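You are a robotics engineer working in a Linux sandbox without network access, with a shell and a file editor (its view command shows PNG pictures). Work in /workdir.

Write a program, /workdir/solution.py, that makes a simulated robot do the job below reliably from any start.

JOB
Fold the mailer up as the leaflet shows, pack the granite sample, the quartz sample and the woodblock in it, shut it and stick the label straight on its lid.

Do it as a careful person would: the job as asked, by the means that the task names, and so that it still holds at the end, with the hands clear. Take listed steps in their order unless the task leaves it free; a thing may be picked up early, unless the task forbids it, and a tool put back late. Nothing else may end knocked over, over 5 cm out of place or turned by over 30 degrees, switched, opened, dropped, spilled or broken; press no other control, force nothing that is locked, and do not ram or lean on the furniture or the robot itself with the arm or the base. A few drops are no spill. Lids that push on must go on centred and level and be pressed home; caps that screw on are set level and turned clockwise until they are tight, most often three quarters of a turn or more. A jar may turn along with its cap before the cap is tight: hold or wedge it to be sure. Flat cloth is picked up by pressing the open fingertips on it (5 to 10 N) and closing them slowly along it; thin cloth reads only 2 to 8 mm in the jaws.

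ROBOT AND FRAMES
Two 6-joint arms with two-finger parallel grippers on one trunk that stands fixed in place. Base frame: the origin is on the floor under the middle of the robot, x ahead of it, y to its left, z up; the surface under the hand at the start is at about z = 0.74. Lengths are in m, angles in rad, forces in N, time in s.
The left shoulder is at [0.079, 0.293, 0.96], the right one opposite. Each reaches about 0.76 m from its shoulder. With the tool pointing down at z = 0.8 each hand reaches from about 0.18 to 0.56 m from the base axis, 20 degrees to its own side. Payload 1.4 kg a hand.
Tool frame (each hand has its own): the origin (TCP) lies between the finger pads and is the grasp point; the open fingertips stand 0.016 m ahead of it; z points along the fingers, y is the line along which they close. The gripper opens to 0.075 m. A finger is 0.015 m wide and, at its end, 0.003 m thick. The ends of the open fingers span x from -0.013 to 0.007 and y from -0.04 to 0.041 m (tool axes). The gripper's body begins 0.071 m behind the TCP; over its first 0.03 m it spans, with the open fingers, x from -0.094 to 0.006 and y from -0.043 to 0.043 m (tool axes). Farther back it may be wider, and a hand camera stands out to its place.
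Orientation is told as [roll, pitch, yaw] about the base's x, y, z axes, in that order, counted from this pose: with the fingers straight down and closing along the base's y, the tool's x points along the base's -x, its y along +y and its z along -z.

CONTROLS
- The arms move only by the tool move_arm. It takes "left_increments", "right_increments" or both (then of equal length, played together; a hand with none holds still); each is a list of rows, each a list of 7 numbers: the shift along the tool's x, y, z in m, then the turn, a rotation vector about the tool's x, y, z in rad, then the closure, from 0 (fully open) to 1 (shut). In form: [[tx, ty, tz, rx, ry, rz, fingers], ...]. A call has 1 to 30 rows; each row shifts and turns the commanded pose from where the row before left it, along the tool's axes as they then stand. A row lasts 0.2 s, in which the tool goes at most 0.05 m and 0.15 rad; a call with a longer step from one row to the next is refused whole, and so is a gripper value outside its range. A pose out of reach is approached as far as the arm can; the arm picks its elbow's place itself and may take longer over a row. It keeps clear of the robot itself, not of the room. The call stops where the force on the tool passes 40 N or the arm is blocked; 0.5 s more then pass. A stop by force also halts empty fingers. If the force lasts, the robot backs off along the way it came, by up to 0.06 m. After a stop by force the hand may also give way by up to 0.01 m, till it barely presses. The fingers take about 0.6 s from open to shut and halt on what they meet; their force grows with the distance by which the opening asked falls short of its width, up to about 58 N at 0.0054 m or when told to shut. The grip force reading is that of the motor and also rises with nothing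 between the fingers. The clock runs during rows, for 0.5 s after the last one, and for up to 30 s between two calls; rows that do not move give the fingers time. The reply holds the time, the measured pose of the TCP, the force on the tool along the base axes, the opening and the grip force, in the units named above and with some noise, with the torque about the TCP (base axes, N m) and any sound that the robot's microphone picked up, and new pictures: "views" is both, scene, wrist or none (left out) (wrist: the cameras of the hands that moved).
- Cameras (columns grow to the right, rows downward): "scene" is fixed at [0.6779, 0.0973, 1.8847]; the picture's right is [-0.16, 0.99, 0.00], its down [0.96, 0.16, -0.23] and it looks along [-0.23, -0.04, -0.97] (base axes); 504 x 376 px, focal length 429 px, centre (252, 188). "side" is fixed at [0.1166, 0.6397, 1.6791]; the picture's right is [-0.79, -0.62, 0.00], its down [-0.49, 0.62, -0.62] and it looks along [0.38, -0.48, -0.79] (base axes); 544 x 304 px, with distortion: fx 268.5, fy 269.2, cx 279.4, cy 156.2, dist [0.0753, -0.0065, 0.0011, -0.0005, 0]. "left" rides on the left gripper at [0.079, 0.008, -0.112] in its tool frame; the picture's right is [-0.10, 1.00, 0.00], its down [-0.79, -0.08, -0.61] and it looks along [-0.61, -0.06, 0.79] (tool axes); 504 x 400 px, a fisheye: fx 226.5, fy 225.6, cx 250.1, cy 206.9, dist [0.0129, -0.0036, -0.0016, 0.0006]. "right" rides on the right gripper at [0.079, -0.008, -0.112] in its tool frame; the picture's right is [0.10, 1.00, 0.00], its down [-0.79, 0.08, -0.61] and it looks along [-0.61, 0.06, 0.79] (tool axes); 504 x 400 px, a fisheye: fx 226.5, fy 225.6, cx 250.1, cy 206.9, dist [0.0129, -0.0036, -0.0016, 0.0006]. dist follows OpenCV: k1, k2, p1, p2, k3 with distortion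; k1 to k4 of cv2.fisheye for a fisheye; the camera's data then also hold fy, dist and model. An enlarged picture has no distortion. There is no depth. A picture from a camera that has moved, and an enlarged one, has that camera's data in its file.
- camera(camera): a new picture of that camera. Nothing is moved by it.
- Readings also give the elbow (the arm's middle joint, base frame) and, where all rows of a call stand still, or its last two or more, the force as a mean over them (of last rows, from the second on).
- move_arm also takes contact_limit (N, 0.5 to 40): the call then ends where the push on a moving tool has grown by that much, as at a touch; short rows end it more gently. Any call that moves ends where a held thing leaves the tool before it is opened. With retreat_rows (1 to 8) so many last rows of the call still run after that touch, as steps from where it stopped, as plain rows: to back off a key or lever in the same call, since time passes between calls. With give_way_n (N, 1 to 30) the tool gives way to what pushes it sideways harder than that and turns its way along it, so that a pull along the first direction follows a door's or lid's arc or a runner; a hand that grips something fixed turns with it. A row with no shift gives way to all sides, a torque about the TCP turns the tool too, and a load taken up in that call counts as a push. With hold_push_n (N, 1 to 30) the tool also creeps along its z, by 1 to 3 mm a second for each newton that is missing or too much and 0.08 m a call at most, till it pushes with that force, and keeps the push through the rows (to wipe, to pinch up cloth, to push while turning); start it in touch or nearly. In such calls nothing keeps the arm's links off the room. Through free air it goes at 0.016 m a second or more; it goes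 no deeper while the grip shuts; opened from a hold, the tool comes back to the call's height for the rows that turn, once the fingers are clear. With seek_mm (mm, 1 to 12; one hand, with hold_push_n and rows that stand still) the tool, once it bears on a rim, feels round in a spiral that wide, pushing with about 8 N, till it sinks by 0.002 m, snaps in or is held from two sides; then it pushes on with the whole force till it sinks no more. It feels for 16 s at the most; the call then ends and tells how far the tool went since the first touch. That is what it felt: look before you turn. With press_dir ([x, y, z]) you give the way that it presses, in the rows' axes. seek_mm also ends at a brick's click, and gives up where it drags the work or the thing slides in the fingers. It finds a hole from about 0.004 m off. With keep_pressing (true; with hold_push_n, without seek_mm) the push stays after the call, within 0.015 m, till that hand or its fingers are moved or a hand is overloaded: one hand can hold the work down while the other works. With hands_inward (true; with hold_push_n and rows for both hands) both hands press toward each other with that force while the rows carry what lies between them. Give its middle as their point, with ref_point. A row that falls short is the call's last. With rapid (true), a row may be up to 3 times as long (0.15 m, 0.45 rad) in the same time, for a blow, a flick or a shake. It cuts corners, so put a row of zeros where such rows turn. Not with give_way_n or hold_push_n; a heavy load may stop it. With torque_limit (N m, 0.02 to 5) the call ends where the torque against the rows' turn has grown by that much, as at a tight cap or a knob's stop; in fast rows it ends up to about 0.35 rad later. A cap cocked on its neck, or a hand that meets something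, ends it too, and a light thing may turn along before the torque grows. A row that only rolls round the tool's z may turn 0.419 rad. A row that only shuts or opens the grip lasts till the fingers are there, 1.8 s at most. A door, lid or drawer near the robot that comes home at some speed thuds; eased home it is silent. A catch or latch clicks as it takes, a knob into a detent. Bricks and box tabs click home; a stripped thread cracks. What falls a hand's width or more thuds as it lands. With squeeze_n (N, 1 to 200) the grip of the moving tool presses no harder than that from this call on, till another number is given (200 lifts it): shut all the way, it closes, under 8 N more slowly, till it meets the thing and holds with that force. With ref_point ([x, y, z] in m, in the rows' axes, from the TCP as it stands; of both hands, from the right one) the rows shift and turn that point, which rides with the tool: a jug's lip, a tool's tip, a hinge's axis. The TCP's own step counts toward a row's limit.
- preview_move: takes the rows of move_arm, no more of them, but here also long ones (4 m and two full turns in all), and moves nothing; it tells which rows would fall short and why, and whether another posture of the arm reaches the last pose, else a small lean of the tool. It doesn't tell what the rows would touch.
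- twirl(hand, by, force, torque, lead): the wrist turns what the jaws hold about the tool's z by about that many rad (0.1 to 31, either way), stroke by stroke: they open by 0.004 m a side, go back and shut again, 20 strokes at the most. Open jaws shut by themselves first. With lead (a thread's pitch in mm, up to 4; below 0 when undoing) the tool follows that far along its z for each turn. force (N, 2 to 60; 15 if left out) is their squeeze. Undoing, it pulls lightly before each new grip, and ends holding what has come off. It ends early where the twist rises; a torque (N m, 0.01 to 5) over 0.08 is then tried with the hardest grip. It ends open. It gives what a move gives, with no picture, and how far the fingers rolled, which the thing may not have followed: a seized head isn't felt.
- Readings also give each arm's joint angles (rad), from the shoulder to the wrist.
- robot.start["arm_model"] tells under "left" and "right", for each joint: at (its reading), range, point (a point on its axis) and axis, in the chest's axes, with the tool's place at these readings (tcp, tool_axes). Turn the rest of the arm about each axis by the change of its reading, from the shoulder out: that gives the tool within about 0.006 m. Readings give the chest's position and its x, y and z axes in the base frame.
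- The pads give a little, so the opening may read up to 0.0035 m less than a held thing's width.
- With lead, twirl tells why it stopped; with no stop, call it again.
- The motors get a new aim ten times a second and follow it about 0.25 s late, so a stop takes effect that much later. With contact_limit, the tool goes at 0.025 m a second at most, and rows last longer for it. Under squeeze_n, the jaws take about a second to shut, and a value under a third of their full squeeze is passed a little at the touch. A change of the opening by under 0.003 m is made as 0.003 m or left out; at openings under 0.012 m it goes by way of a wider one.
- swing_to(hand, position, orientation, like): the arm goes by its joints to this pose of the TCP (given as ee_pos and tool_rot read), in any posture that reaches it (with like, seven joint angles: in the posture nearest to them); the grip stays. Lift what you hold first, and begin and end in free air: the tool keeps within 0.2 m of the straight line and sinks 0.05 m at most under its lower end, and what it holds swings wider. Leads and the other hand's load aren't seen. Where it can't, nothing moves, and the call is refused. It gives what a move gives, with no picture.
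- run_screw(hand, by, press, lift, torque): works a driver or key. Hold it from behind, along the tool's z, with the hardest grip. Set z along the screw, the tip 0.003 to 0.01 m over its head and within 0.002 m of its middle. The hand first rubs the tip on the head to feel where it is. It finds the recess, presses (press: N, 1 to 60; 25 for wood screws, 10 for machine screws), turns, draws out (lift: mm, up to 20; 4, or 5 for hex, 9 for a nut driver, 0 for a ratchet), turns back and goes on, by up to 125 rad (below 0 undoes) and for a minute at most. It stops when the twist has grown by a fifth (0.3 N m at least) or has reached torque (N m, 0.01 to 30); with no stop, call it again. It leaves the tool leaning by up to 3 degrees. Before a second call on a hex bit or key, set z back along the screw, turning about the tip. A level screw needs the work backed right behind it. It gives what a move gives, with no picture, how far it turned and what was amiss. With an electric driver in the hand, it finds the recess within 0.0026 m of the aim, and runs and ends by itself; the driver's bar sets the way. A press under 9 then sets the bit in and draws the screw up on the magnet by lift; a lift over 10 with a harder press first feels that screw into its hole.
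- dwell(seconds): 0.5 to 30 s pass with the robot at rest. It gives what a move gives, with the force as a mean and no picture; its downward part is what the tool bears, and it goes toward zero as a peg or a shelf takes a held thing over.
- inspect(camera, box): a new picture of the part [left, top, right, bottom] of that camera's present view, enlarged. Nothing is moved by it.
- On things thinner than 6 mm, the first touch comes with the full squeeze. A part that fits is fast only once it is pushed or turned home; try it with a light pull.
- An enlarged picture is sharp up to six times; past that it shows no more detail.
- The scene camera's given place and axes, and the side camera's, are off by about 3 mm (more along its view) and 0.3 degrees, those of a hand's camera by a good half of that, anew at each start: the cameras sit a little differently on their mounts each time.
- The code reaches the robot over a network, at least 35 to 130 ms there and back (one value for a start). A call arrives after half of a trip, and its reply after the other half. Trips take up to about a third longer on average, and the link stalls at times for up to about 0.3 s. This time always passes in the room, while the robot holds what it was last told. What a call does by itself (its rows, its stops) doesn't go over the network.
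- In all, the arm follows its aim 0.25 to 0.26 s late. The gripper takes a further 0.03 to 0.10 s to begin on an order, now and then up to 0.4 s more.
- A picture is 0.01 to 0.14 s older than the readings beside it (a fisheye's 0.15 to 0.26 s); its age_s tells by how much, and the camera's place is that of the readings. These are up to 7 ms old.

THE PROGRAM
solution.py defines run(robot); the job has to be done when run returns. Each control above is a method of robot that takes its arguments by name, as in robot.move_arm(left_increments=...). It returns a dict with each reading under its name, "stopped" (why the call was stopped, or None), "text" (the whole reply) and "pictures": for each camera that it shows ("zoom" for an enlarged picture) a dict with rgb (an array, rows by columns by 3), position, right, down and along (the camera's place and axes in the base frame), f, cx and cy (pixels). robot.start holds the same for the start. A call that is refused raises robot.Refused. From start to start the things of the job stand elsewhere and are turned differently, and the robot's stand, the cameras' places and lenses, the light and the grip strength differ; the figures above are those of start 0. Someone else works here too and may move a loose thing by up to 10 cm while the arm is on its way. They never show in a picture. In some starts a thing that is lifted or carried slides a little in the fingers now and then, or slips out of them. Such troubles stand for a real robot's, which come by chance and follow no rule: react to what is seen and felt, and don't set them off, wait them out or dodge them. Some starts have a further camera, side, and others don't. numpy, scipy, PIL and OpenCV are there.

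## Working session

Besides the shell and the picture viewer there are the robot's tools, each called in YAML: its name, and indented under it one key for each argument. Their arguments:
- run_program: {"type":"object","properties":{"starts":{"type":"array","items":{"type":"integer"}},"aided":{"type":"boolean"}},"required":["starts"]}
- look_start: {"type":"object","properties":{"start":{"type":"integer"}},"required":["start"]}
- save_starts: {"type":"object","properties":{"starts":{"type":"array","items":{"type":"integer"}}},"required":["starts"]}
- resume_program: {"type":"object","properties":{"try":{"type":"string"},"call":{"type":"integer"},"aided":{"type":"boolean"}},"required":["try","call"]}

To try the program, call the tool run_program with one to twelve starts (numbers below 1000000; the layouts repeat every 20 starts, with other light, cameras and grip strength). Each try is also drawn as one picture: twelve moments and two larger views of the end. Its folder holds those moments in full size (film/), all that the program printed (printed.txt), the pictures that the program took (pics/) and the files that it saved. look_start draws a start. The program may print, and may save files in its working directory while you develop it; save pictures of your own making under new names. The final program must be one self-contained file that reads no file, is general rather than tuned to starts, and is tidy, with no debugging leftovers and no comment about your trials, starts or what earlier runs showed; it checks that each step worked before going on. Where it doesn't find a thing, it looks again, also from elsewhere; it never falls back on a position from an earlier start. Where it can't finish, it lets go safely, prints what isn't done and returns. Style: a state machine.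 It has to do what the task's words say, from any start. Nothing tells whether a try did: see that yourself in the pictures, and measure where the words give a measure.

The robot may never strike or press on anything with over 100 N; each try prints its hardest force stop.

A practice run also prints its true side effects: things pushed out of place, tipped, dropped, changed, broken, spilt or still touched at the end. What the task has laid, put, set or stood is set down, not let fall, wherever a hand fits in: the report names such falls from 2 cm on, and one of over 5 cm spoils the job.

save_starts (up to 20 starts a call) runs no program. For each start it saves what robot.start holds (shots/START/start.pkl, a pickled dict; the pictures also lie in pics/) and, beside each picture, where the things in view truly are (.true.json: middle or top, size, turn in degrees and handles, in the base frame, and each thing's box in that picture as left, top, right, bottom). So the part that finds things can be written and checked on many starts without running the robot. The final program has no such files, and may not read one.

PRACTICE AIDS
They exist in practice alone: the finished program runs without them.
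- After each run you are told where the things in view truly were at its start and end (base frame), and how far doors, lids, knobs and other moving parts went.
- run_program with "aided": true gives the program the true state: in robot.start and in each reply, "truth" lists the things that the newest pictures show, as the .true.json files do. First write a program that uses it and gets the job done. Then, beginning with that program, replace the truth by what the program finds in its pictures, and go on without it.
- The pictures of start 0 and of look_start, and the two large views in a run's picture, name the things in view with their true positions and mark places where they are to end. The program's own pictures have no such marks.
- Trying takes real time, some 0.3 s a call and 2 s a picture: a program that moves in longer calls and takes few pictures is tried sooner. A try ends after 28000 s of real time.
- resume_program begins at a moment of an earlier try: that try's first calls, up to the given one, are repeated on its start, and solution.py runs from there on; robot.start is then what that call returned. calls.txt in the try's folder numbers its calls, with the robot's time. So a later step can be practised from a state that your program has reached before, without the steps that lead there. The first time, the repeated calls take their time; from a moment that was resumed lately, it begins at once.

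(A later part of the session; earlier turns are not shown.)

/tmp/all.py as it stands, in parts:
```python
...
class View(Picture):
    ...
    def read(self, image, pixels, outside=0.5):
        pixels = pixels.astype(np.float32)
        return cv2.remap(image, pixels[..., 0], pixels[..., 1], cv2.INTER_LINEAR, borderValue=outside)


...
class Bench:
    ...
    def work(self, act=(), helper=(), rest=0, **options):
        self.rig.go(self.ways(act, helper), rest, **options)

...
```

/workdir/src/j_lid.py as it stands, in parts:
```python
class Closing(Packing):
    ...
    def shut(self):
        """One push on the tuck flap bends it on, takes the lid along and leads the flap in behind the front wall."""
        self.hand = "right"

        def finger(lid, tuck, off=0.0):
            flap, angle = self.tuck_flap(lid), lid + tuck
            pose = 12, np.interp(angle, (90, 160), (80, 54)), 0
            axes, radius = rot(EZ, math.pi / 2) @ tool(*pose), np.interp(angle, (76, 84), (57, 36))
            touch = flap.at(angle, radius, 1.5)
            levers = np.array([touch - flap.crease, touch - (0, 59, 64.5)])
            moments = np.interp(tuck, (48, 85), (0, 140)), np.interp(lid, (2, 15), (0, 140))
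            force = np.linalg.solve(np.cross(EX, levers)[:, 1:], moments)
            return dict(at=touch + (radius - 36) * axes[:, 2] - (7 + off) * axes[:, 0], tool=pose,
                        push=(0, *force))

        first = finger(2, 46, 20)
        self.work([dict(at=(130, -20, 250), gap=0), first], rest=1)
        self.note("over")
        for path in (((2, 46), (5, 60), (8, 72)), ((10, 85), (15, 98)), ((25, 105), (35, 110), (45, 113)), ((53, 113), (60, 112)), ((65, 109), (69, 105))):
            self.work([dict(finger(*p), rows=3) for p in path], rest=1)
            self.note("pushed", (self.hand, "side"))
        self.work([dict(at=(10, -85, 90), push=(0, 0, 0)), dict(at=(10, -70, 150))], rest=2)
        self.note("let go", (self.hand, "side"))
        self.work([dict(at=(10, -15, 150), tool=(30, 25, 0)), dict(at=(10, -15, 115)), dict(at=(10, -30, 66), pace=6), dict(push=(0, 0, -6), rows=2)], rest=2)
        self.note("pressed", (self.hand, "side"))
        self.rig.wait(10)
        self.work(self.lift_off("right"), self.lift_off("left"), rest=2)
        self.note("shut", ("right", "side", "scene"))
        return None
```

```bash
cd /workdir && cat src/i_pack.py dev.py tools/build.py tools/dry.py tools/lg.sh
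```

```text
BLOCK = np.array([0.072, 0.04, 0.018])
BERTHS = (-52, 0, 52)


class Packing(Folding):
    """The states that put the samples into the tray."""

    def in_the_way(self, block=None):
        """All that stands on the table, but for this block."""
        boxes = [Box((*b[:2], TABLE + BLOCK[2] / 2), BLOCK, b[2]) for b in self.blocks
                 if block is None or np.linalg.norm(b[:2] - block[:2]) > 0.03]
        if self.mailer.angles["back"] > 45:
            boxes += [Box(self.mailer.at(0, 0, 34), (0.21, 0.124, 0.068), self.mailer.yaw),
                      Box(self.mailer.at(0, 59, 150), (0.296, 0.024, 0.176), self.mailer.yaw)]
        return boxes + self.fixtures

    def grasp_for(self, hand, block, boxes):
        """The best way to take a block by its long sides: its merit, the heading and the tilt."""
        options = []
        for heading in math.degrees(block[2]) + np.array([0, 180]):
            for tilt in (30, 34, 38):
                aims = [dict(at=np.r_[block[:2], TABLE + z], tool=tool(heading, tilt), pad=0, gap=0.07) for z in (0.007, 0.05, 0.1)]
                options.append((min(0.025, *(self.arms[hand].leeway(aim, boxes) for aim in aims)) - tilt * 1e-4, heading, tilt))
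        return max(options)

    def hover(self, hand, spot, height, pose, gap):
        arm = self.arms[hand]
        self.rig.go({hand: [dict(at=np.r_[arm.aim["at"][:2], max(arm.aim["at"][2], TABLE + 0.1)], push=NO_PUSH),
                            dict(at=np.r_[spot[:2], TABLE + 0.1], tool=pose, gap=gap, pad=0),
                            dict(at=np.r_[spot[:2], TABLE + height])]}, rest=2)

    def draw_near(self, hand, block):
        """Slides a block that cannot be taken where it lies to a better place, with the fingertips pressed on it."""
        boxes, options = self.in_the_way(block), []
        for bearing in range(0, 360, 20):
            for far in (0.04, 0.08, 0.12, 0.16):
                path = block[:2] + np.outer(np.linspace(0.3, 1, 6), cos_sin(bearing)) * far
                free = min(box.distance(np.c_[path, np.full(6, TABLE)]).min() for box in boxes) - 0.045
                if min(free, path[-1, 0] - self.edge - 0.06) > 0:
                    options.append((self.grasp_for(hand, np.r_[path[-1], block[2]], boxes)[0] - 0.03 * far, *path[-1]))
        if not options:
            raise Trouble("there is no room to take a sample")
        top = TABLE + BLOCK[2]
        pose = easy_tool(hand, np.r_[block[:2], top], 12)
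        self.hover(hand, block, 0.05, pose, 0.0)
        block = self.sight_block(hand, block)
        start, goal = np.r_[block[:2], top + 0.002], np.r_[max(options)[1:], top + 0.002]
        self.rig.go({hand: [dict(at=start + 0.012 * EZ), dict(at=start, pace=0.004), dict(push=-4 * EZ, rows=2),
                            dict(push=3 * unit(goal - start) - 4 * EZ), dict(at=goal, pace=0.01), dict(push=-4 * EZ, rows=2),
                            dict(push=NO_PUSH, rows=2), dict(at=goal + 0.04 * EZ)]})
        self.note("drawn")

    def pick(self, hand, block):
        """Takes a block up from the table. Returns the hand's tilt and how high above the table its tips were."""
        arm, boxes = self.arms[hand], self.in_the_way(block)
        self.hover(hand, block, 0.045, tool(*self.grasp_for(hand, block, boxes)[1:]), OPEN)
        block = self.sight_block(hand, block)
        _, heading, tilt = self.grasp_for(hand, block, boxes)
        miss = arm.tip - arm.aim["at"]
        self.rig.go({hand: [dict(at=np.r_[block[:2], TABLE + 0.04] - miss, tool=tool(heading, tilt)),
                            dict(at=np.r_[block[:2], TABLE + 0.008] - miss, pace=0.008), dict(rows=1),
                            dict(gap=0.03, rows=4)]}, rest=2, squeeze_n=200)
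        self.note("gripped")
        if not 0.035 < arm.width < 0.044:
            raise Trouble("the sample is not in the jaws")
        return tilt, (arm.tip[2] - TABLE) / MM

    def stow(self, berth, tilt, height):
        """Sets the held block down on the tray's floor."""
        arm, lean = self.arms[self.hand], -7 * np.sign(berth)
        weight = (0, 0, 1.0)
        self.rig.go({self.hand: [dict(at=np.r_[arm.tip[:2], TABLE + 0.1], pace=0.02, push=EZ)]}, carrying=True)
        self.work([dict(at=(215, -20, 100), tool=(0, tilt, 0), push=weight, pace=22),
                   dict(at=(berth, -8, 100), tool=(0, tilt, lean), pace=22)], rest=2, carrying=True)
        self.observe(self.hand)
        self.work([dict(at=(berth, 2, 45), pace=15)], rest=2, carrying=True)
        spot = np.array([berth, 2, CARD + height]) - (self.place_of(self.hand) - self.aim_of(self.hand)) * (1, 1, 0)
        self.work([dict(at=spot, pace=6), dict(push=(0, 0, -2), rows=2)], rest=1, carrying=True)
        self.note("set down")
        self.work([dict(gap=47, push=(0, 0, 0), rows=2), dict(rows=2), dict(at=(*spot[:2], 30), pace=10), dict(at=(berth, -10, 110)), dict(at=(190, -40, 130))])
        self.note("stowed")

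    def pack(self):
        """Packs one sample, the one that is easiest to take."""
        self.park(*SIDE)
        self.blocks = self.find_blocks()
        hands = ["left" if block[1] > self.mailer.p[1] else "right" for block in self.blocks]
        merits = [self.grasp_for(hand, block, self.in_the_way(block))[0] for hand, block in zip(hands, self.blocks)]
        self.hand, block = hands[np.argmax(merits)], self.blocks[np.argmax(merits)]
        if max(merits) < 0.005:
            self.draw_near(self.hand, block)
            return "pack"
        berth = self.berths[0 if self.hand == "left" else -1]
        self.stow(berth * -SIDE[self.hand], *self.pick(self.hand, block))
        self.berths.remove(berth)
        return "pack" if self.berths else "wings"


import base64, pickle, time, traceback
np.set_printoptions(precision=1, suppress=True, linewidth=200)
LOG = open("log.txt", "w"); TRACE = open("trace.pkl", "wb")
def log(*a): print(*a, file=LOG, flush=True)
SHORT = {"front": "front wall", "back": "back wall", "lid": "lid", "tuck": "tuck flap"}
for _s in SIDE:
    SHORT.update({_s + " front ear": _s + " front ear", _s + " back ear": _s + " back ear", _s + " outer": _s + " outer wall",
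                  _s + " top": _s + " wall top", _s + " inner": _s + " inner wall", _s + " wing": _s + " lid wing"})
def abbr(n): return "".join(w[0] for w in n.split()) if " " in n else n[:4]


class Tap:
    """Counts calls and keeps the truth."""
    def __init__(s, robot, n=0):
        s.r, s.n, s.start, s.Refused, s.truth, s.t = robot, n, robot.start, robot.Refused, {}, robot.start.get("t", 0)
        s.keep(robot.start); s.job = None
        if "left" not in (s.start.get("pictures") or {}):
            dummy = dict(rgb=np.zeros((4, 4, 3), np.uint8), position=[0, 0, 0], right=[1, 0, 0], down=[0, 1, 0], along=[0, 0, 1], f=1, cx=1, cy=1)
            s.start = {**s.start, "pictures": {"left": dummy, "right": dummy}}
    def keep(s, r):
        if r.get("truth"): s.truth = {e["name"]: e for e in r["truth"]}
        s.t = r.get("t", s.t)
    def __getattr__(s, name):
        def call(**k):
            s.n += 1
            r = getattr(s.r, name)(**k); s.keep(r)
            rec = {q: v for q, v in r.items() if q not in ("pictures",)}
            rec.update(n=s.n, call=name, opts={q: v for q, v in k.items() if "incr" not in q}, cams=list(r.get("pictures") or []))
            j = s.job
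            if j and j.mailer: rec.update(mailer=(j.mailer.p, j.mailer.R, dict(j.mailer.angles)), hand=j.hand, scene_error=j.rig.scene_error,
                arms={h: dict(offsets=a.offsets, mount=a.mount, shift=a.shift, camera=a.camera, q=a.true_angles - a.offsets, aim=a.aim) for h, a in j.arms.items()})
            pickle.dump(rec, TRACE); TRACE.flush()
            if name not in ("camera", "inspect"):
                for l in r["text"].split("\n"):
                    if not l.startswith(("t:", "left_", "right_", "chest")) and "joints allow" not in l and l.strip(): log("   TEXT #%d" % s.n, l[:200])
            return r
        return call


class Dev(Job):
    def __init__(s, robot):
        s.tap = Tap(robot); super().__init__(s.tap); s.tap.job = s
    def true_angles(s):
        return {n: s.tap.truth["mailer " + t]["now"] for n, t in SHORT.items() if "mailer " + t in s.tap.truth}
    def true_pose(s):
        m = s.tap.truth.get("mailer")
        if not m or s.mailer is None: return ""
        return "pose err %s %.1f tilt %s" % ((s.mailer.at(0, 0, 1.5) - m["centre"]) @ s.mailer.R * 1000, math.degrees(wrap(s.mailer.yaw - math.radians(m["yaw"]))), m.get("tilt"))
    def hands(s, only_helper=False):
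        out = ""
        for h in (s.hand, OTHER[s.hand]):
            a = s.arms[h]
            if (h == s.hand and not only_helper) or np.any(a.aim["push"]):
                out += " %s %s d%s F%s w%.1f/%.0f" % (h[0], np.round(s.aim_of(h)).astype(int), np.round(s.place_of(h) - s.aim_of(h)).astype(int), np.round(a.push @ s.mailer.R * (-SIDE[s.hand], 1, 1)).astype(int), a.width * 1000, a.reading.get(h + '_finger_force', 0))
        return out
    def note(s, tag, cams=None):
        if "dry" in s.tap.start: return
        if tag in ("hold", "slid"): return log(tag + s.hands(True))
        angles, pose, first = {}, "", s.tap.n + 1
        for c in cams or (s.hand,):
            if c in SIDE: s.rig.look(c)
            elif c in s.cams:
                pic = Picture(s.cams[c]); p = s.mailer.at(0, 20, 40); u, v = pic.project(p); k = 0.2 * pic.f[0] / np.linalg.norm(p - pic.position); H, W = pic.rgb.shape[:2]
                s.tap.inspect(camera=c, box=[int(max(0, u - k * W / H)), int(max(0, v - k)), int(min(W, u + k * W / H)), int(min(H, v + k))])
            angles.update(s.true_angles()); pose = s.true_pose() or pose
        log("%s #%d t%.0f" % (tag, first, s.tap.t) + s.hands(), "|", " ".join("%s=%.0f" % (abbr(n), a) for n, a in angles.items() if abs(a) > 1 or abs(s.mailer.angles[n]) > 1), "|", pose)
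    def observe(s, hand=None, expect=None, *a, **k):
        if "dry" in s.tap.start:
            s.mailer = s.mailer.folded(expect or {}); return 200
        n = super().observe(hand, expect, *a, **k); t = s.true_angles()
        log("  look #%d %s n=%d" % (s.tap.n, hand, n), " ".join("%s %.0f/%s" % (abbr(m), s.mailer.angles[m], "%.0f" % t[m] if m in t else "?") for m in NAMES[1:] if m in (expect or {}) or abs(t.get(m, s.mailer.angles[m]) - s.mailer.angles[m]) > 3), s.true_pose())
        if CHEAT: s.mailer = s.mailer.folded(t)
        return n
    def true_blocks(s):
        return [np.r_[e["centre"][:2], math.radians(e["yaw"] + 90)] for n, e in s.tap.truth.items() if n.endswith("sample") or n == "woodblock"]
    def find_blocks(s):
        if "dry" in s.tap.start: return [np.array([.54, .474, -.8]), np.array([.45, .324, .3]), np.array([.342, -.261, 1.2])][:len(s.berths)]
        s.rig.overview(); return [b for b in s.true_blocks() if np.linalg.norm(b[:2] - s.mailer.p[:2]) > 0.09]
    def sight_block(s, hand, block): return block
    def save(s, state):
        keep = {k: v for k, v in s.__dict__.items() if k not in ("tap", "rig", "arms", "cams", "mailer", "goal", "fixtures")}
        arms = {h: {k: v for k, v in a.__dict__.items()} for h, a in s.arms.items()}
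        for a in arms.values(): a["reading"] = {k: v for k, v in a["reading"].items() if k not in ("pictures", "text", "truth")}
        cams = {c: {k: v for k, v in d.items() if k != "rgb"} | {"shape": np.shape(d["rgb"])} for c, d in s.cams.items()}
        m = s.mailer and (s.mailer.p, s.mailer.R, s.mailer.angles)
        pickle.dump(dict(state=state, n=s.tap.n, t=s.tap.t, keep=keep, arms=arms, cams=cams, mailer=m, scene_error=s.rig.scene_error), open("state_%03d_%s.pkl" % (s.tap.n, state), "wb"))
    def restore(s, d):
        s.__dict__.update(d["keep"]); s.tap.n = d["n"]; s.mailer = Mailer(*d["mailer"]); s.rig.scene_error = d["scene_error"]
        for h, a in d["arms"].items(): s.arms[h].__dict__.update(a)
        s.cams = {c: {**v, "rgb": np.zeros(v["shape"], np.uint8) + 50} for c, v in d["cams"].items()}
        s.rig.scene = View(s.cams["scene"]); s.__dict__.setdefault("lane", 0.06); return d["state"] if d["state"] and not START else START


LAYOUTS = {(0.40, 0.05): (0.25, 0.04), (0.35, 0.12): (0.19, 0.08), (0.41, 0.06): (0.25, 0.06), (0.45, -0.04): (0.30, -0.03), (0.45, 0.02): (0.24, 0.01),
           (0.46, 0.19): (0.30, 0.10), (0.36, 0.13): (0.22, 0.10), (0.34, 0.09): (0.24, 0.02), (0.43, 0.05): (0.25, 0.0)}
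def run(robot):
    job = Dev(robot); state = "survey"
    if "scene" in (robot.start.get("pictures") or {}) and robot.start.get("t", 0) == 0:
        job.cams = {c: d for c, d in robot.start["pictures"].items() if c in ("scene", "side")}
        c = np.array(job.tap.truth["mailer"]["centre"][:2]) if "mailer" in job.tap.truth else np.zeros(2)
        _, job.lane = LAYOUTS[min(LAYOUTS, key=lambda k: np.linalg.norm(c - k))]
    else:
        saved = [pickle.loads(base64.b64decode(b)) for b in SAVED]
        key = lambda r: np.r_[r["left_ee_pos"], r["right_ee_pos"]]
        state = job.restore(min(saved, key=lambda d: np.linalg.norm(key(d["arms"]["left"]["reading"]) - key(robot.start)) if "left_ee_pos" in robot.start else 0))
    try:
        while state and state != STOP:
            log("== %s #%d t%.0f" % (state, job.tap.n, job.tap.t)); state = getattr(job, state)()
            job.tap.dwell(seconds=0.5); job.save(state)
    except Exception as e:
        log(traceback.format_exc() if not isinstance(e, Trouble) else "TROUBLE %s" % e); print("FAILED in", state, e); job.note("failed", ("left", "right", "side"))
"""build.py [stop=STATE] [cheat=0] [state pkl files...] -> solution.py (dev build)"""
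import sys,glob,base64,os
opt=dict(a.split('=',1) for a in sys.argv[1:] if '=' in a)
src=''.join(open(f).read() for f in sorted(glob.glob('/workdir/src/[a-y]_*.py')))
saved=[base64.b64encode(open(a,'rb').read()).decode() for a in sys.argv[1:] if '=' not in a]
src+='\n\nSTART=%r\nSTOP=%r\nCHEAT=%s\nSAVED=%r\n'%(opt.get('start'),opt.get('stop','-'),opt.get('cheat','1'),saved)+open('/workdir/dev.py').read()
if os.path.exists('/workdir/over.py'): src+='\n'+open('/workdir/over.py').read()
open('/workdir/solution.py','w').write(src)
"""dry.py STATE cx cy [yaw=-90] [angles as name:deg ...] [stop=STATE] : runs states without physics, reports tight spots"""
import sys,os,pickle,functools,warnings,inspect as _i
warnings.simplefilter('ignore')
os.makedirs('/tmp/dry',exist_ok=True);os.chdir('/tmp/dry')
exec(compile(open('/workdir/solution.py').read(),'solution.py','exec'));exec(open('/workdir/tools/body.py').read())
@functools.lru_cache(None)
def cloud(w): return hand_cloud(w*0.001)
def gaps(st):
    C={};B={};out={}
    for h,(p,R,w) in st.items():
        C[h]=cloud(int(round(w*200))*5)@R.T+p;q=solve_arm(h,p,R);out['m'+h[0]]=margin(h,p,R)*1000/17.45
        B[h]=arm_balls(h,q) if q is not None else np.array([[0,0,5.,0]]*9)
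        out['cam'+h[0]]=(C[h][-12:,2].min()-0.74)*1000
        allp=np.r_[np.c_[C[h],np.zeros(len(C[h]))],B[h][8:]]
        d=np.maximum(np.abs(allp[:,:3]-[0.0,0,0.865])-[0.13,0.39,0.025],0);out['body'+h[0]]=(np.linalg.norm(d,axis=1)-allp[:,3]).min()*1000
    d=cKDTree(C['left']).query(C['right'],distance_upper_bound=0.06)[0].min()
    for a,b in (('left','right'),('right','left')):
        d=min(d,(cKDTree(C[a]).query(B[b][:,:3])[0]-B[b][:,3]).min())
    d=min(d,(np.linalg.norm(B['left'][:,None,:3]-B['right'][None,:,:3],axis=2)-B['left'][:,None,3]-B['right'][None,:,3]).min())
    out['hh']=d*1000
    return out
_g=np.stack(np.meshgrid(np.arange(-240,240,3.),np.arange(-122,295,3.)),-1).reshape(-1,2);_n=panel_at(_g)
GRID={n:np.r_[_g[_n==i],RIM_PLACE[RIM_PANEL==i]] for i,n in enumerate(NAMES)}
def hand_depth(pts,p,R,w):
    """rough signed distance (mm) of points to the hand"""
    x,y,z=((pts-p)@R).T;h=TIP-z;ay=np.abs(y)
    x0,t=np.interp(h,FINGER[:,0],FINGER[:,1]),np.interp(h,FINGER[:,0],FINGER[:,2])
    fin=np.max([-h,h-0.08,(x0-x)*0.72,x-0.007,w/2-ay,ay-w/2-t],0)
    body=np.max([0.071-h+0.009,h-0.105,-0.096-x,x-0.007,ay-0.043],0)
    cyl=np.max([0.1-h,h-0.21,np.hypot(x+0.044,y)-0.031],0)
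    cam=np.max([np.abs(x-0.088)-0.016,ay-0.019,np.abs(h-0.138)-0.016],0)
    rod=np.max([np.abs(x-0.035)-0.05,ay-0.006,np.abs(h-0.138)-0.006],0)
    return np.min([fin,body,cyl,cam,rod],0)*1000
def touching(m,h,p,R,w,lim=3):
    out={}
    q=solve_arm(h,p,R);B=arm_balls(h,q)[8:] if q is not None else np.zeros((0,4))
    for n,(Rn,pn) in m.frames().items():
        pts=pn+GRID[n]@Rn[:,:2].T*MM;d=hand_depth(pts,p,R,w).min()-1.5
        if len(B) and pts[:,2].max()>0.85: d=min(d,(np.linalg.norm(pts[:,None]-B[:,:3],axis=2)-B[:,3]).min()*1000)
        if d<lim and (pts[:,2].max()>0.75 or d<-3): out[h[0]+':'+abbr(n)]=d
    return out
class Fake:
    class Refused(Exception): pass
    def __init__(s):
        s.start=pickle.load(open('/workdir/shots/2/start.pkl','rb'));s.start['dry']=1
    def dwell(s,**k): return dict(s.start,text='')
    camera=inspect=dwell
def dry_move(s,ways,rest=0,**opt):
    aims={h:s.arms[h].steps(w) for h,w in ways.items()};n=max(map(len,aims.values()))+rest
    plans={h:s.arms[h].commands(a+a[-1:]*(n-len(a))) for h,a in aims.items()};worst={}
    def keep(d,i):
        for k,v in d.items():
            if v<worst.get(k,(999,))[0]: worst[k]=(v,i)
    for i in range(n):
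        for h in ways:
            a=s.arms[h];a.commanded,a.drag,a.aim=plans[h][i]
        if i%STRIDE and i<n-1: continue
        keep({k:v for k,v in gaps({h:(*a.commanded,a.aim['gap']) for h,a in s.arms.items()}).items() if k[:3]!='cam'},i)
        keep({k+('' if k[:3]=='cam' else "'"):v for k,v in gaps({h:(*a.tcp(a.aim),a.aim['gap']) for h,a in s.arms.items()}).items()},i)
        for h in ways:
            if JOB.mailer: keep(touching(JOB.mailer,h,*s.arms[h].tcp(s.arms[h].aim),s.arms[h].aim['gap']),i)
    for h,a in s.arms.items():
        p,R=a.tcp(a.aim);q=solve_arm(h,p,R);P,A,_,_=chain(h,q);q=q+FLEX*(np.cross(A,p-P)@a.aim['push']);p,R=chain(h,q)[2:]
        a.reading={**a.reading,h+'_joint angles':np.insert(q,2,0),h+'_width':0.04 if abs(a.aim['gap']-0.03)<1e-6 else a.aim['gap'],h+'_ee_pos':p,h+'_wrist_force':-a.aim['push'],h+'_tool_rot':Rotation.from_matrix(R@DOWN).as_euler('xyz')}
    JOB.tap.t+=0.2*n+0.7;s.clicks+=1
    lim={'m':6,'c':22,'b':28,'h':15}
    bad=' '.join('%s=%.0f@%d'%(k,v,i) for k,(v,i) in worst.items() if ':' in k or v<lim[k[0]])
    fr=[f for f in _i.stack() if f.filename=='solution.py' and f.function not in ('go','work','move','run')]
    if bad: print('  ','<'.join('%s:%d'%(f.function,f.lineno) for f in fr[:2]),JOB.hand[0],'n=%d'%n,bad)
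    return True
Rig.move=dry_move;STRIDE=2
def setup(cx,cy,yaw=-90,angles={}):
    global JOB
    JOB=Dev(Fake());JOB.mailer=None;JOB.edge=cx-0.1;JOB.lane=cy;JOB.park(*SIDE);JOB.mailer=Mailer.lying(cx,cy,math.radians(yaw),angles);JOB.goal=Mailer.lying(cx,cy,-math.pi/2);return JOB
if __name__=='__main__':
    a=sys.argv[1:];opt=dict(x.split('=') for x in a if '=' in x);full={abbr(n):n for n in NAMES}
    for pos in [x for x in a if ',' in x]:
        job=setup(*map(float,pos.split(',')),angles={full[x.split(':')[0]]:float(x.split(':')[1]) for x in a if ':' in x});state=a[0];print('--',pos)
        while state and state!=opt.get('stop'):
            t=job.tap.t;name=state;state=getattr(job,state)();print(name,'%.0f s'%(job.tap.t-t))
#!/bin/bash
# lg.sh [run dir]: log of the newest run
d=${1:-$(ls -d /workdir/runs/* | tail -1)}; [ -d "$d" ] || d=$(ls -d /workdir/runs/$1* | tail -1); echo $d; cut -c1-300 $d/log.txt | sed 's/pose err//; s/tilt 0$//'
```

```bash
cd /workdir && cat src/a_kin.py src/b_cam.py src/c_model.py src/d_track.py
```

```text
import math
import re

import cv2
import numpy as np
from scipy.spatial.transform import Rotation

DOWN = np.diag([-1.0, 1.0, -1.0])
EX, EY, EZ = np.eye(3)
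SIDE = {"left": 1.0, "right": -1.0}
Q_LOW = np.array([-2.58309, -1.53589, 0.03491, -1.53589, 0.03491, -2.05949])
Q_HIGH = np.array([3.01942, 2.05949, 3.05433, 1.53589, 3.10669, 2.05949])
Q_ZERO = np.array([0, 0, math.pi / 2, 0, math.pi / 2, 0])


def unit(v):
    v = np.asarray(v, float)
    return v / np.linalg.norm(v)


def rot(axis, angle):
    x, y, z = axis
    c, s = math.cos(angle), math.sin(angle)
    k = 1 - c
    return np.array([[c + x * x * k, x * y * k - z * s, x * z * k + y * s],
                     [x * y * k + z * s, c + y * y * k, y * z * k - x * s],
                     [x * z * k - y * s, y * z * k + x * s, c + z * z * k]])


def rotvec(R):
    return Rotation.from_matrix(R).as_rotvec()


def from_rotvec(v):
    a = np.linalg.norm(v)
    return rot(v / a, a) if a > 1e-12 else np.eye(3)


def from_rpy(rpy):
    return Rotation.from_euler("xyz", rpy).as_matrix() @ DOWN


def tool(heading, tilt=0.0, lean=0.0):
    """The tool pointing down with its bulk toward `heading`, tilted back from it and leaning to its right (degrees)."""
    return rot(EZ, math.radians(heading)) @ rot(EY, -math.radians(tilt)) @ rot(EX, math.radians(lean)) @ DOWN


def cos_sin(degrees):
    return math.cos(math.radians(degrees)), math.sin(math.radians(degrees))


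def wrap(angle):
    return (angle + math.pi) % (2 * math.pi) - math.pi


def chain(hand, q):
    """Joint points, joint axes and the tool's pose (base frame) for six joint angles."""
    s = SIDE[hand]
    points = np.array([[0.06, 0, 0], [0.08, 0, 0], [0.08, 0, 0.264], [0.325, 0, 0.324],
                       [0.399, 0, 0.324], [0.4343, 0, 0.324], [0.5654, 0, 0.28]])
    axes = np.array([[0, 0, -s], [0, 1, 0], [0, 1, 0], [0, 1, 0], [0, 0, s], [-s, 0, 0]], float)
    R, p = np.eye(3), np.array([0.06, 0.3 * s, 0.96])
    P, A = [], []
    for j in range(6):
        P.append(p)
        A.append(R @ axes[j])
        R = R @ rot(axes[j], q[j] - Q_ZERO[j])
        p = p + R @ (points[j + 1] - points[j])
    return np.array(P), np.array(A), p, R @ np.array([[0, 0, 1.0], [0, 1, 0], [-1, 0, 0]])


def solve_arm(hand, p, R):
    """The elbow-up joint angles for a tool pose, or None where the wrist is out of reach."""
    s = SIDE[hand]
    z = R[:, 2]
    w = p - 0.044 * R[:, 0] - 0.1664 * z - np.array([0.06, 0.3 * s, 0.96])
    turn = math.atan2(w[1], w[0])
    B = rot(EZ, -turn)
    w, z, y = B @ w, B @ z, B @ R[:, 1]
    pitch = math.atan2(-z[2], z[0])
    if pitch < -math.pi / 2:
        pitch += 2 * math.pi
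    swing = math.asin(max(-1.0, min(1.0, z[1])))
    y = (rot(EY, pitch) @ rot(EZ, swing)).T @ y
    roll = math.atan2(y[2], y[1])
    x, h = w[0] - 0.02 - 0.074 * math.cos(pitch), w[2] + 0.074 * math.sin(pitch)
    upper, fore, d = 0.264, math.hypot(0.245, 0.06), math.hypot(x, h)
    c = (d * d - upper * upper - fore * fore) / (2 * upper * fore)
    if abs(c) > 1:
        return None
    bend = math.acos(c)
    q2 = math.atan2(x, h) - math.atan2(fore * math.sin(bend), upper + fore * c)
    q3 = bend + math.atan2(0.06, 0.245)
    q4 = pitch - q2 - (q3 - math.pi / 2)
    return np.array([-s * turn, q2, q3, q4, math.pi / 2 + s * swing, -s * roll])


def margin(hand, p, R):
    """How far (rad) the nearest joint stays from its stop at this pose; below 0 it is out of reach."""
    q = solve_arm(hand, p, R)
    if q is None:
        return -9.0
    return float(min((q - Q_LOW).min(), (Q_HIGH - q).min(), q[2] - 0.3))


class Picture:
    """One camera picture with its projection."""

    def __init__(self, data):
        self.rgb = np.asarray(data["rgb"])
        self.position = np.array(data["position"], float)
        self.axes = np.array([data["right"], data["down"], data["along"]], float)
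        self.f = np.array([data["f"], data.get("fy", data["f"])], float)
        self.centre = np.array([data["cx"], data["cy"]], float) - 0.5
        self.dist = np.array(data.get("dist", [0] * 5), float)
        self.model = data.get("model", "pinhole")

    def project(self, points):
        c = (np.asarray(points, float) - self.position) @ self.axes.T
        x, y, z = c[..., 0], c[..., 1], c[..., 2]
        k = self.dist
        if self.model == "fisheye":
            r = np.maximum(np.hypot(x, y), 1e-9)
            t = np.arctan2(r, z)
            t2 = t * t
            s = t * (1 + t2 * (k[0] + t2 * (k[1] + t2 * (k[2] + t2 * k[3])))) / r
            x, y = x * s, y * s
        else:
            z = np.maximum(z, 1e-3)
            x, y = x / z, y / z
            r2 = np.minimum(x * x + y * y, 4.0)
            s = 1 + r2 * (k[0] + r2 * (k[1] + r2 * k[4]))
            x, y = (x * s + 2 * k[2] * x * y + k[3] * (r2 + 2 * x * x),
                    y * s + 2 * k[3] * x * y + k[2] * (r2 + 2 * y * y))
        return np.stack([x, y], -1) * self.f + self.centre

    def rays(self, pixels):
        n = (np.asarray(pixels, float).reshape(-1, 2) - self.centre) / self.f
        k = self.dist
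        if self.model == "fisheye":
            d = np.maximum(np.hypot(n[:, 0], n[:, 1]), 1e-9)
            t = d.copy()
            for _ in range(8):
                t2 = t * t
                t = d / (1 + t2 * (k[0] + t2 * (k[1] + t2 * (k[2] + t2 * k[3]))))
            c = np.c_[n * (np.sin(t) / d)[:, None], np.cos(t)]
        else:
            n = cv2.undistortPoints(n[:, None], np.eye(3), k)[:, 0]
            c = np.c_[n, np.ones(len(n))]
        return c @ self.axes

    def on_level(self, pixels, z):
        r = self.rays(pixels)
        return self.position + r * ((z - self.position[2]) / r[:, 2])[:, None]

    def sample(self, points, image=None):
        uv = self.project(points).astype(np.float32)
        return cv2.remap(self.rgb if image is None else image, uv[..., 0], uv[..., 1], cv2.INTER_LINEAR)

MM = 0.001
TABLE = 0.74
CARD = 3.0


def mirrored(half):
    return half + [(-u, v) for u, v in half[::-1] if u]


def cut_pattern():
    """The blank's panels: parent, a point on the crease, the way out from it, and the outline (mm, lying flat).

    u runs to the mailer's right, v from its front wall to its lid. Left and right are those of a person before it."""
    ear = [(99.8, 62.5), (151, 62.5), (155, 66.5), (155, 104), (130, 118.5), (99.8, 120.5)]
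    panels = {
        "floor": (None, (0, 0), (0, 0), mirrored([(103.3, -59), (103.3, 59)])),
        "front": ("floor", (0, -59), (0, -1),
                  mirrored([(0, -111), (5.5, -112.5), (9.5, -116.5), (11, -122), (99.8, -122), (99.8, -59)])),
        "back": ("floor", (0, 59), (0, 1), mirrored([(99.8, 59), (99.8, 122)])),
        "lid": ("back", (0, 122), (0, 1), mirrored([(92, 122), (92, 236.4)])),
        "tuck": ("lid", (0, 236.4), (0, 1),
                 mirrored([(87.5, 236.4), (87.5, 272), (86, 280), (81, 287.5), (74, 292.5), (65, 294)]))}
    for side, s in (("left", -1), ("right", 1)):
        for name, parent, outline in (
                ("front ear", "front", [(u, -v) for u, v in ear]),
                ("back ear", "back", ear),
                ("outer", "floor", [(103.3, -59), (110, -60.5), (166.3, -60.5), (166.3, 60.5), (110, 60.5), (103.3, 59)]),
                ("top", side + " outer", [(166.3, -56.5), (173.2, -56.5), (173.2, 56.5), (166.3, 56.5)]),
                ("inner", side + " top", [(173.2, -56.5), (234.5, -53.5), (234.5, -42), (237.5, -41), (237.5, -21),
                                          (234.5, -20), (234.5, 20), (237.5, 21), (237.5, 41), (234.5, 42),
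                                          (234.5, 53.5), (173.2, 56.5)]),
                ("wing", "lid", [(92, 125), (100, 126.5), (110, 131), (120, 139), (130, 150), (138, 161),
                                 (146.5, 174), (146.5, 211.5), (92, 230)])):
            panels[side + " " + name] = (parent, (s * outline[0][0], 0), (s, 0), [(s * u, v) for u, v in outline])
    return panels


PANELS = cut_pattern()
NAMES = list(PANELS)
SLOTS = [[(a * u, b * v) for u, v in ((94.5, 18.5), (94.5, 43.5), (99.2, 43.5), (99.2, 18.5))]
         for a in (-1, 1) for b in (-1, 1)]


def pattern_map():
    """The flat blank as a picture of panel numbers, four pixels to the millimetre."""
    image = np.full((1800, 2000), 255, np.uint8)
    for number, outline in [(i, PANELS[n][3]) for i, n in enumerate(NAMES)] + [(255, s) for s in SLOTS]:
        cv2.fillPoly(image, [np.round((np.array(outline) + (250, 140)) * 4).astype(np.int32)], number)
    return image


PATTERN = pattern_map()


def panel_at(uv):
    """The number of the panel at these places (mm) of the flat blank, 255 beside it."""
    ij = np.clip(np.nan_to_num(np.round((uv + (250, 140)) * 4)), 0, (1999, 1799)).astype(int)
    return PATTERN[ij[..., 1], ij[..., 0]]


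def rim_samples(spacing=3.0):
    """Points along every panel's outline: panel number, place (mm) and outward direction."""
    out = []
    for number, outline in [(i, PANELS[n][3]) for i, n in enumerate(NAMES)] + [(0, s) for s in SLOTS]:
        corners = np.array(outline, float)
        for a, b in zip(corners, np.roll(corners, -1, 0)):
            length = np.linalg.norm(b - a)
            normal = np.array([b[1] - a[1], a[0] - b[0]]) / length
            if panel_at((a + b) / 2 - 0.8 * normal) != number:
                normal = -normal
            count = int(length / spacing - 0.4)
            out += [(number, *(a + (b - a) * (k + 1) / (count + 1)), *normal) for k in range(count)]
    out = np.array(out)
    return out[:, 0].astype(int), out[:, 1:3], out[:, 3:5]


RIM_PANEL, RIM_PLACE, RIM_OUT = rim_samples()


def lineage(name):
    return [] if name == "floor" else lineage(PANELS[name][0]) + [name]


class Mailer:
    """Where the mailer's floor lies and how far (degrees) each panel is folded."""

    def __init__(self, p, R, angles=None):
        self.p, self.R = np.array(p, float), np.array(R, float)
        self.angles = dict.fromkeys(NAMES[1:], 0.0)
        self.angles.update(angles or {})

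    @classmethod
    def lying(cls, x, y, yaw, angles=None):
        return cls((x, y, TABLE), rot(EZ, yaw), angles)

    @property
    def yaw(self):
        return math.atan2(self.R[1, 0], self.R[0, 0])

    def folded(self, angles):
        return Mailer(self.p, self.R, {**self.angles, **angles})

    def at(self, u, v, z):
        return self.p + self.R @ np.array([u, v, z]) * MM

    def frames(self):
        """For each panel the turn and shift that take its flat middle plane (m) into the base frame."""
        frames = {"floor": (self.R, self.at(0, 0, CARD / 2))}
        for name in NAMES[1:]:
            parent, crease, out, _ = PANELS[name]
            R, p = frames[parent]
            turned = R @ rot((out[1], -out[0], 0), math.radians(self.angles[name]))
            frames[name] = (turned, p + (R - turned)[:, :2] @ crease * MM)
        return frames

    def covers(self, origin, rays):
        """Which panel each ray meets first (255 for none), and after what length."""
        nearest, depth = np.full(len(rays), 255), np.full(len(rays), np.inf)
        for number, (R, p) in enumerate(self.frames().values()):
            o, d = (origin - p) @ R / MM, rays @ R
            length = -o[2] / np.where(np.abs(d[:, 2]) < 1e-9, 1e-9, d[:, 2])
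            hit = (panel_at(o[:2] + length[:, None] * d[:, :2]) == number) & (length > 0) & (length * MM < depth)
            nearest[hit], depth[hit] = number, length[hit] * MM
        return nearest, depth

WARMTH_GAP = 0.73


class View(Picture):
    """A picture with its pixels sorted into card (tone near 1) and table (tone near 0)."""

    def __init__(self, data):
        super().__init__(data)
        smooth = cv2.GaussianBlur(self.rgb.astype(np.float32), (0, 0), 0.9)
        warmth = np.log((smooth[..., 0] + 4) / (smooth[..., 2] + 4))
        levels = np.arange(-0.7, 1.0, 0.01)
        counts = np.histogram(warmth[smooth.max(-1) > 35], np.r_[levels, 1.0])[0].astype(np.float32)
        counts = np.sqrt(cv2.GaussianBlur(counts[None], (0, 0), 4)[0] + 1)
        table = levels[15 + np.argmax(counts[15:75] * counts[88:148])]
        self.red = smooth[..., 0]
        self.tone = ((warmth - table) / WARMTH_GAP).astype(np.float32)
        self.tone[smooth.max(-1) < 14] = 0.5

    def read(self, image, pixels, outside=0.5):
        pixels = pixels.astype(np.float32)
        return cv2.remap(image, pixels[..., 0], pixels[..., 1], cv2.INTER_LINEAR, borderValue=outside)


def outline_points(view, mailer):
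    """The points of the mailer's outline in this view: panel, place, pixel, and the picture's outward direction."""
    frames = list(mailer.frames().values())
    R, p = np.array([f[0] for f in frames])[RIM_PANEL], np.array([f[1] for f in frames])[RIM_PANEL]
    middle = p + np.einsum("nij,nj->ni", R[:, :, :2], RIM_PLACE) * MM
    out = np.einsum("nij,nj->ni", R[:, :, :2], RIM_OUT)
    sight = middle - view.position
    sight /= np.linalg.norm(sight, axis=1)[:, None]
    facing = np.einsum("ni,ni->n", R[:, :, 2], sight)
    points = middle - np.sign(facing)[:, None] * R[:, :, 2] * CARD / 2 * MM
    pixels = view.project(points)
    along = view.project(points + np.cross(R[:, :, 2], out) * MM) - pixels
    across = along[:, ::-1] * (1, -1) / np.maximum(np.linalg.norm(along, axis=1), 1e-9)[:, None]
    across *= np.sign(((view.project(points + out * MM) - pixels) * across).sum(1))[:, None]
    height, width = view.red.shape
    keep = (np.abs(facing) > 0.15) & (sight @ view.axes[2] > 0.3)
    keep &= ((pixels > 4) & (pixels < (width - 5, height - 5))).all(1)
    for beyond in (1.0, 3.2):
        keep[keep] = mailer.covers(view.position, middle[keep] + out[keep] * beyond * MM - view.position)[0] == 255
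    return RIM_PANEL[keep], points[keep], pixels[keep], across[keep]


def find_edges(view, pixels, across, reach):
    """How far (px) outward from each pixel the card gives way to the table; nan where it does not."""
    steps = np.arange(-reach - 4, reach + 8.0)
    line = pixels[:, None] + across[:, None] * steps[:, None]
    red, tone = view.read(view.red, line, 0), view.read(view.tone, line)
    n = len(steps) - 11
    drop = (red[:, 2:n + 4] - red[:, 4:n + 6]) / (red[:, 1:n + 3] + 10)
    before, here, after = drop[:, :-2], drop[:, 1:-1], drop[:, 2:]
    table = np.min([tone[:, 4 + k:4 + k + n] for k in range(1, 7)], 0) < 0.25
    good = (here >= before) & (here > after) & (here > 0.07) & (tone[:, 2:2 + n] > 0.72) & table
    place = steps[4:4 + n] + 0.5 * (before - after) / np.minimum(before - 2 * here + after, -1e-6)
    best = np.argmax(np.where(good, here / (1 + np.abs(place) / reach) ** 2, 0), 1)
    rows = np.arange(len(pixels))
    return np.where(good[rows, best], place[rows, best], np.nan)


def fit_mailer(view, guess, doubt, loose=None, reaches=(24, 16, 10, 6, 4, 3, 3)):
    """Lays the mailer's outline on the picture's.

    doubt: the covariance of the guess's shift and turn; loose: how unsure some creases are (degrees).
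    Returns the mailer, what the picture tells of its pose (6 x 6) and how many points of the outline agree."""
    loose = loose or {}
    prior = np.diag(np.r_[np.zeros(6), 1 / np.radians(list(loose.values())) ** 2])
    prior[:6, :6] = np.linalg.inv(doubt)
    x, mailer, told, agreeing = np.zeros(len(prior)), guess, np.zeros_like(prior), 0
    for reach in reaches:
        panel, points, pixels, across = outline_points(view, mailer)
        miss = find_edges(view, pixels, across, reach) if len(pixels) else np.zeros(0)
        seen = np.isfinite(miss)
        if seen.sum() < 12:
            return guess, np.zeros((6, 6)), 0
        panel, points, pixels, across, miss = panel[seen], points[seen], pixels[seen], across[seen], miss[seen]
        slope = np.stack([((view.project(points + e * 1e-5) - pixels) * across).sum(1) / 1e-5 for e in np.eye(3)], 1)
        J = [*slope.T, *np.cross(points - mailer.p, slope).T]
        frames = mailer.frames()
        for name in loose:
            (R, p), (_, crease, out, _) = frames[name], PANELS[name]
            carried = np.array([name in lineage(n) for n in NAMES])[panel]
            J.append(carried * (np.cross(points - p - R[:, :2] @ crease * MM, slope) @ R @ (out[1], -out[0], 0)))
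        J, step = np.array(J).T, np.zeros(len(x))
        for scale in np.geomspace(reach, max(reach / 6, 0.7), 5):
            weight = 1 / (1 + ((miss - J @ step) / scale) ** 2) ** 2
            told = J.T @ (J * weight[:, None]) / (2 * scale) ** 2
            step = np.linalg.solve(told + prior, J.T @ (weight * miss) / (2 * scale) ** 2 - prior @ x)
        x += step
        turn = from_rotvec(x[3:6])
        mailer = Mailer(guess.p + x[:3], turn @ guess.R,
                        {**guess.angles, **{n: guess.angles[n] + math.degrees(a) for n, a in zip(loose, x[6:])}})
        agreeing = int((np.abs(miss - J @ step) < 1.2).sum())
    if loose:
        told = told[:6, :6] - told[:6, 6:] @ np.linalg.solve((told + prior)[6:, 6:], told[6:, :6])
    return mailer, told, agreeing


def table_map(view, image, low, high, cell, z=TABLE):
    """The picture laid out on a level plane: rows run along x, columns along y."""
    x, y = np.meshgrid(np.arange(low[0], high[0], cell), np.arange(low[1], high[1], cell), indexing="ij")
    return view.read(image, view.project(np.stack([x, y, np.full_like(x, z)], -1)))


def search_blank(view):
    """The flat blank anywhere on the table, or None."""
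    cell, low, half = 0.005, np.array([-0.1, -0.6]), 0.32
    tone = table_map(view, view.tone, low, (1.0, 0.85), cell)
    evidence = (tone > 0.7).astype(np.float32) - (tone < 0.3)
    offsets = np.stack(np.meshgrid(*[np.arange(-half, half + 1e-6, cell)] * 2, indexing="ij"), -1) / MM
    best = (-np.inf,)
    for yaw in np.radians(np.arange(0, 360, 4)):
        inside = (panel_at(offsets @ rot(EZ, yaw)[:2, :2]) != 255).astype(np.float32)
        score = cv2.matchTemplate(evidence, 2 * inside - cv2.dilate(inside, np.ones((9, 9))), cv2.TM_CCORR)
        _, top, _, (j, i) = cv2.minMaxLoc(score)
        best = max(best, (top / inside.sum(), *(low + half + np.array([i, j]) * cell), yaw))
    mailer, _, agreeing = fit_mailer(view, Mailer.lying(*best[1:]), lying_doubt(0.01, 0.06), reaches=(6, 4, 3, 3))
    return Mailer.lying(*mailer.p[:2], mailer.yaw) if best[0] > 0.6 and agreeing > 120 else None


def lying_doubt(shift, turn):
    return np.diag([shift, shift, 1e-5, 1e-5, 1e-5, turn]) ** 2


def near_edge(view):
    """The x of the table's edge before the robot."""
    cell, first = 0.001, 0.12
    tone = np.clip(table_map(view, view.tone, (first, -0.45), (0.42, 0.5), cell), -0.1, 0.45)
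    step = np.percentile(tone[:-8] - tone[8:], 55, axis=1)
    weight = np.maximum(step - 0.6 * step.max(), 0) * (np.abs(np.arange(len(step)) - step.argmax()) < 10)
    return first + cell * (4 + weight @ np.arange(len(step)) / weight.sum())
```

```bash
cd /workdir && python - <<'E'
import re
s=open('src/j_lid.py').read()
s=s.replace("pose = 12, np.interp(angle, (90, 160), (80, 54)), 0","pose = np.interp(angle, (120, 170), (12, 25)), np.interp(angle, (90, 160), (75, 52)), 0")
s=s.replace("""self.work([dict(at=(10, -85, 90), push=(0, 0, 0)), dict(at=(10, -70, 150))], rest=2)""","""self.work([dict(at=(5, -68, 120), push=(0, 0, 0)), dict(at=(10, -60, 150))], rest=2)""")
open('src/j_lid.py','w').write(s)
E
python tools/build.py runs/039_start2/state_361_tuck.pkl && python tools/dry.py shut 0.395,0.06 0.395,-0.03 0.395,0.11 $(cat /tmp/box) lw:90 rw:90 tuck:48
```

```text
-- 0.395,0.06
   shut:1362 r n=30 mr=2@14 mr'=-2@14
   shut:1365 r n=10 r:tuck=-4@4
   shut:1369 r n=21 r:tuck=-14@10
   shut:1372 r n=5 r:tuck=-5@2
shut -1 s
-- 0.395,-0.03
   shut:1362 r n=28 mr=5@10 mr'=5@10
   shut:1365 r n=10 r:tuck=-4@4
   shut:1369 r n=21 r:tuck=-14@10
   shut:1372 r n=5 r:tuck=-5@2
shut -1 s
-- 0.395,0.11
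   shut:1362 r n=31 mr=2@16 mr'=-4@16
   shut:1365 r n=10 r:tuck=-4@4
   shut:1369 r n=21 r:tuck=-14@10
   shut:1372 r n=5 r:tuck=-5@2
shut -1 s
```

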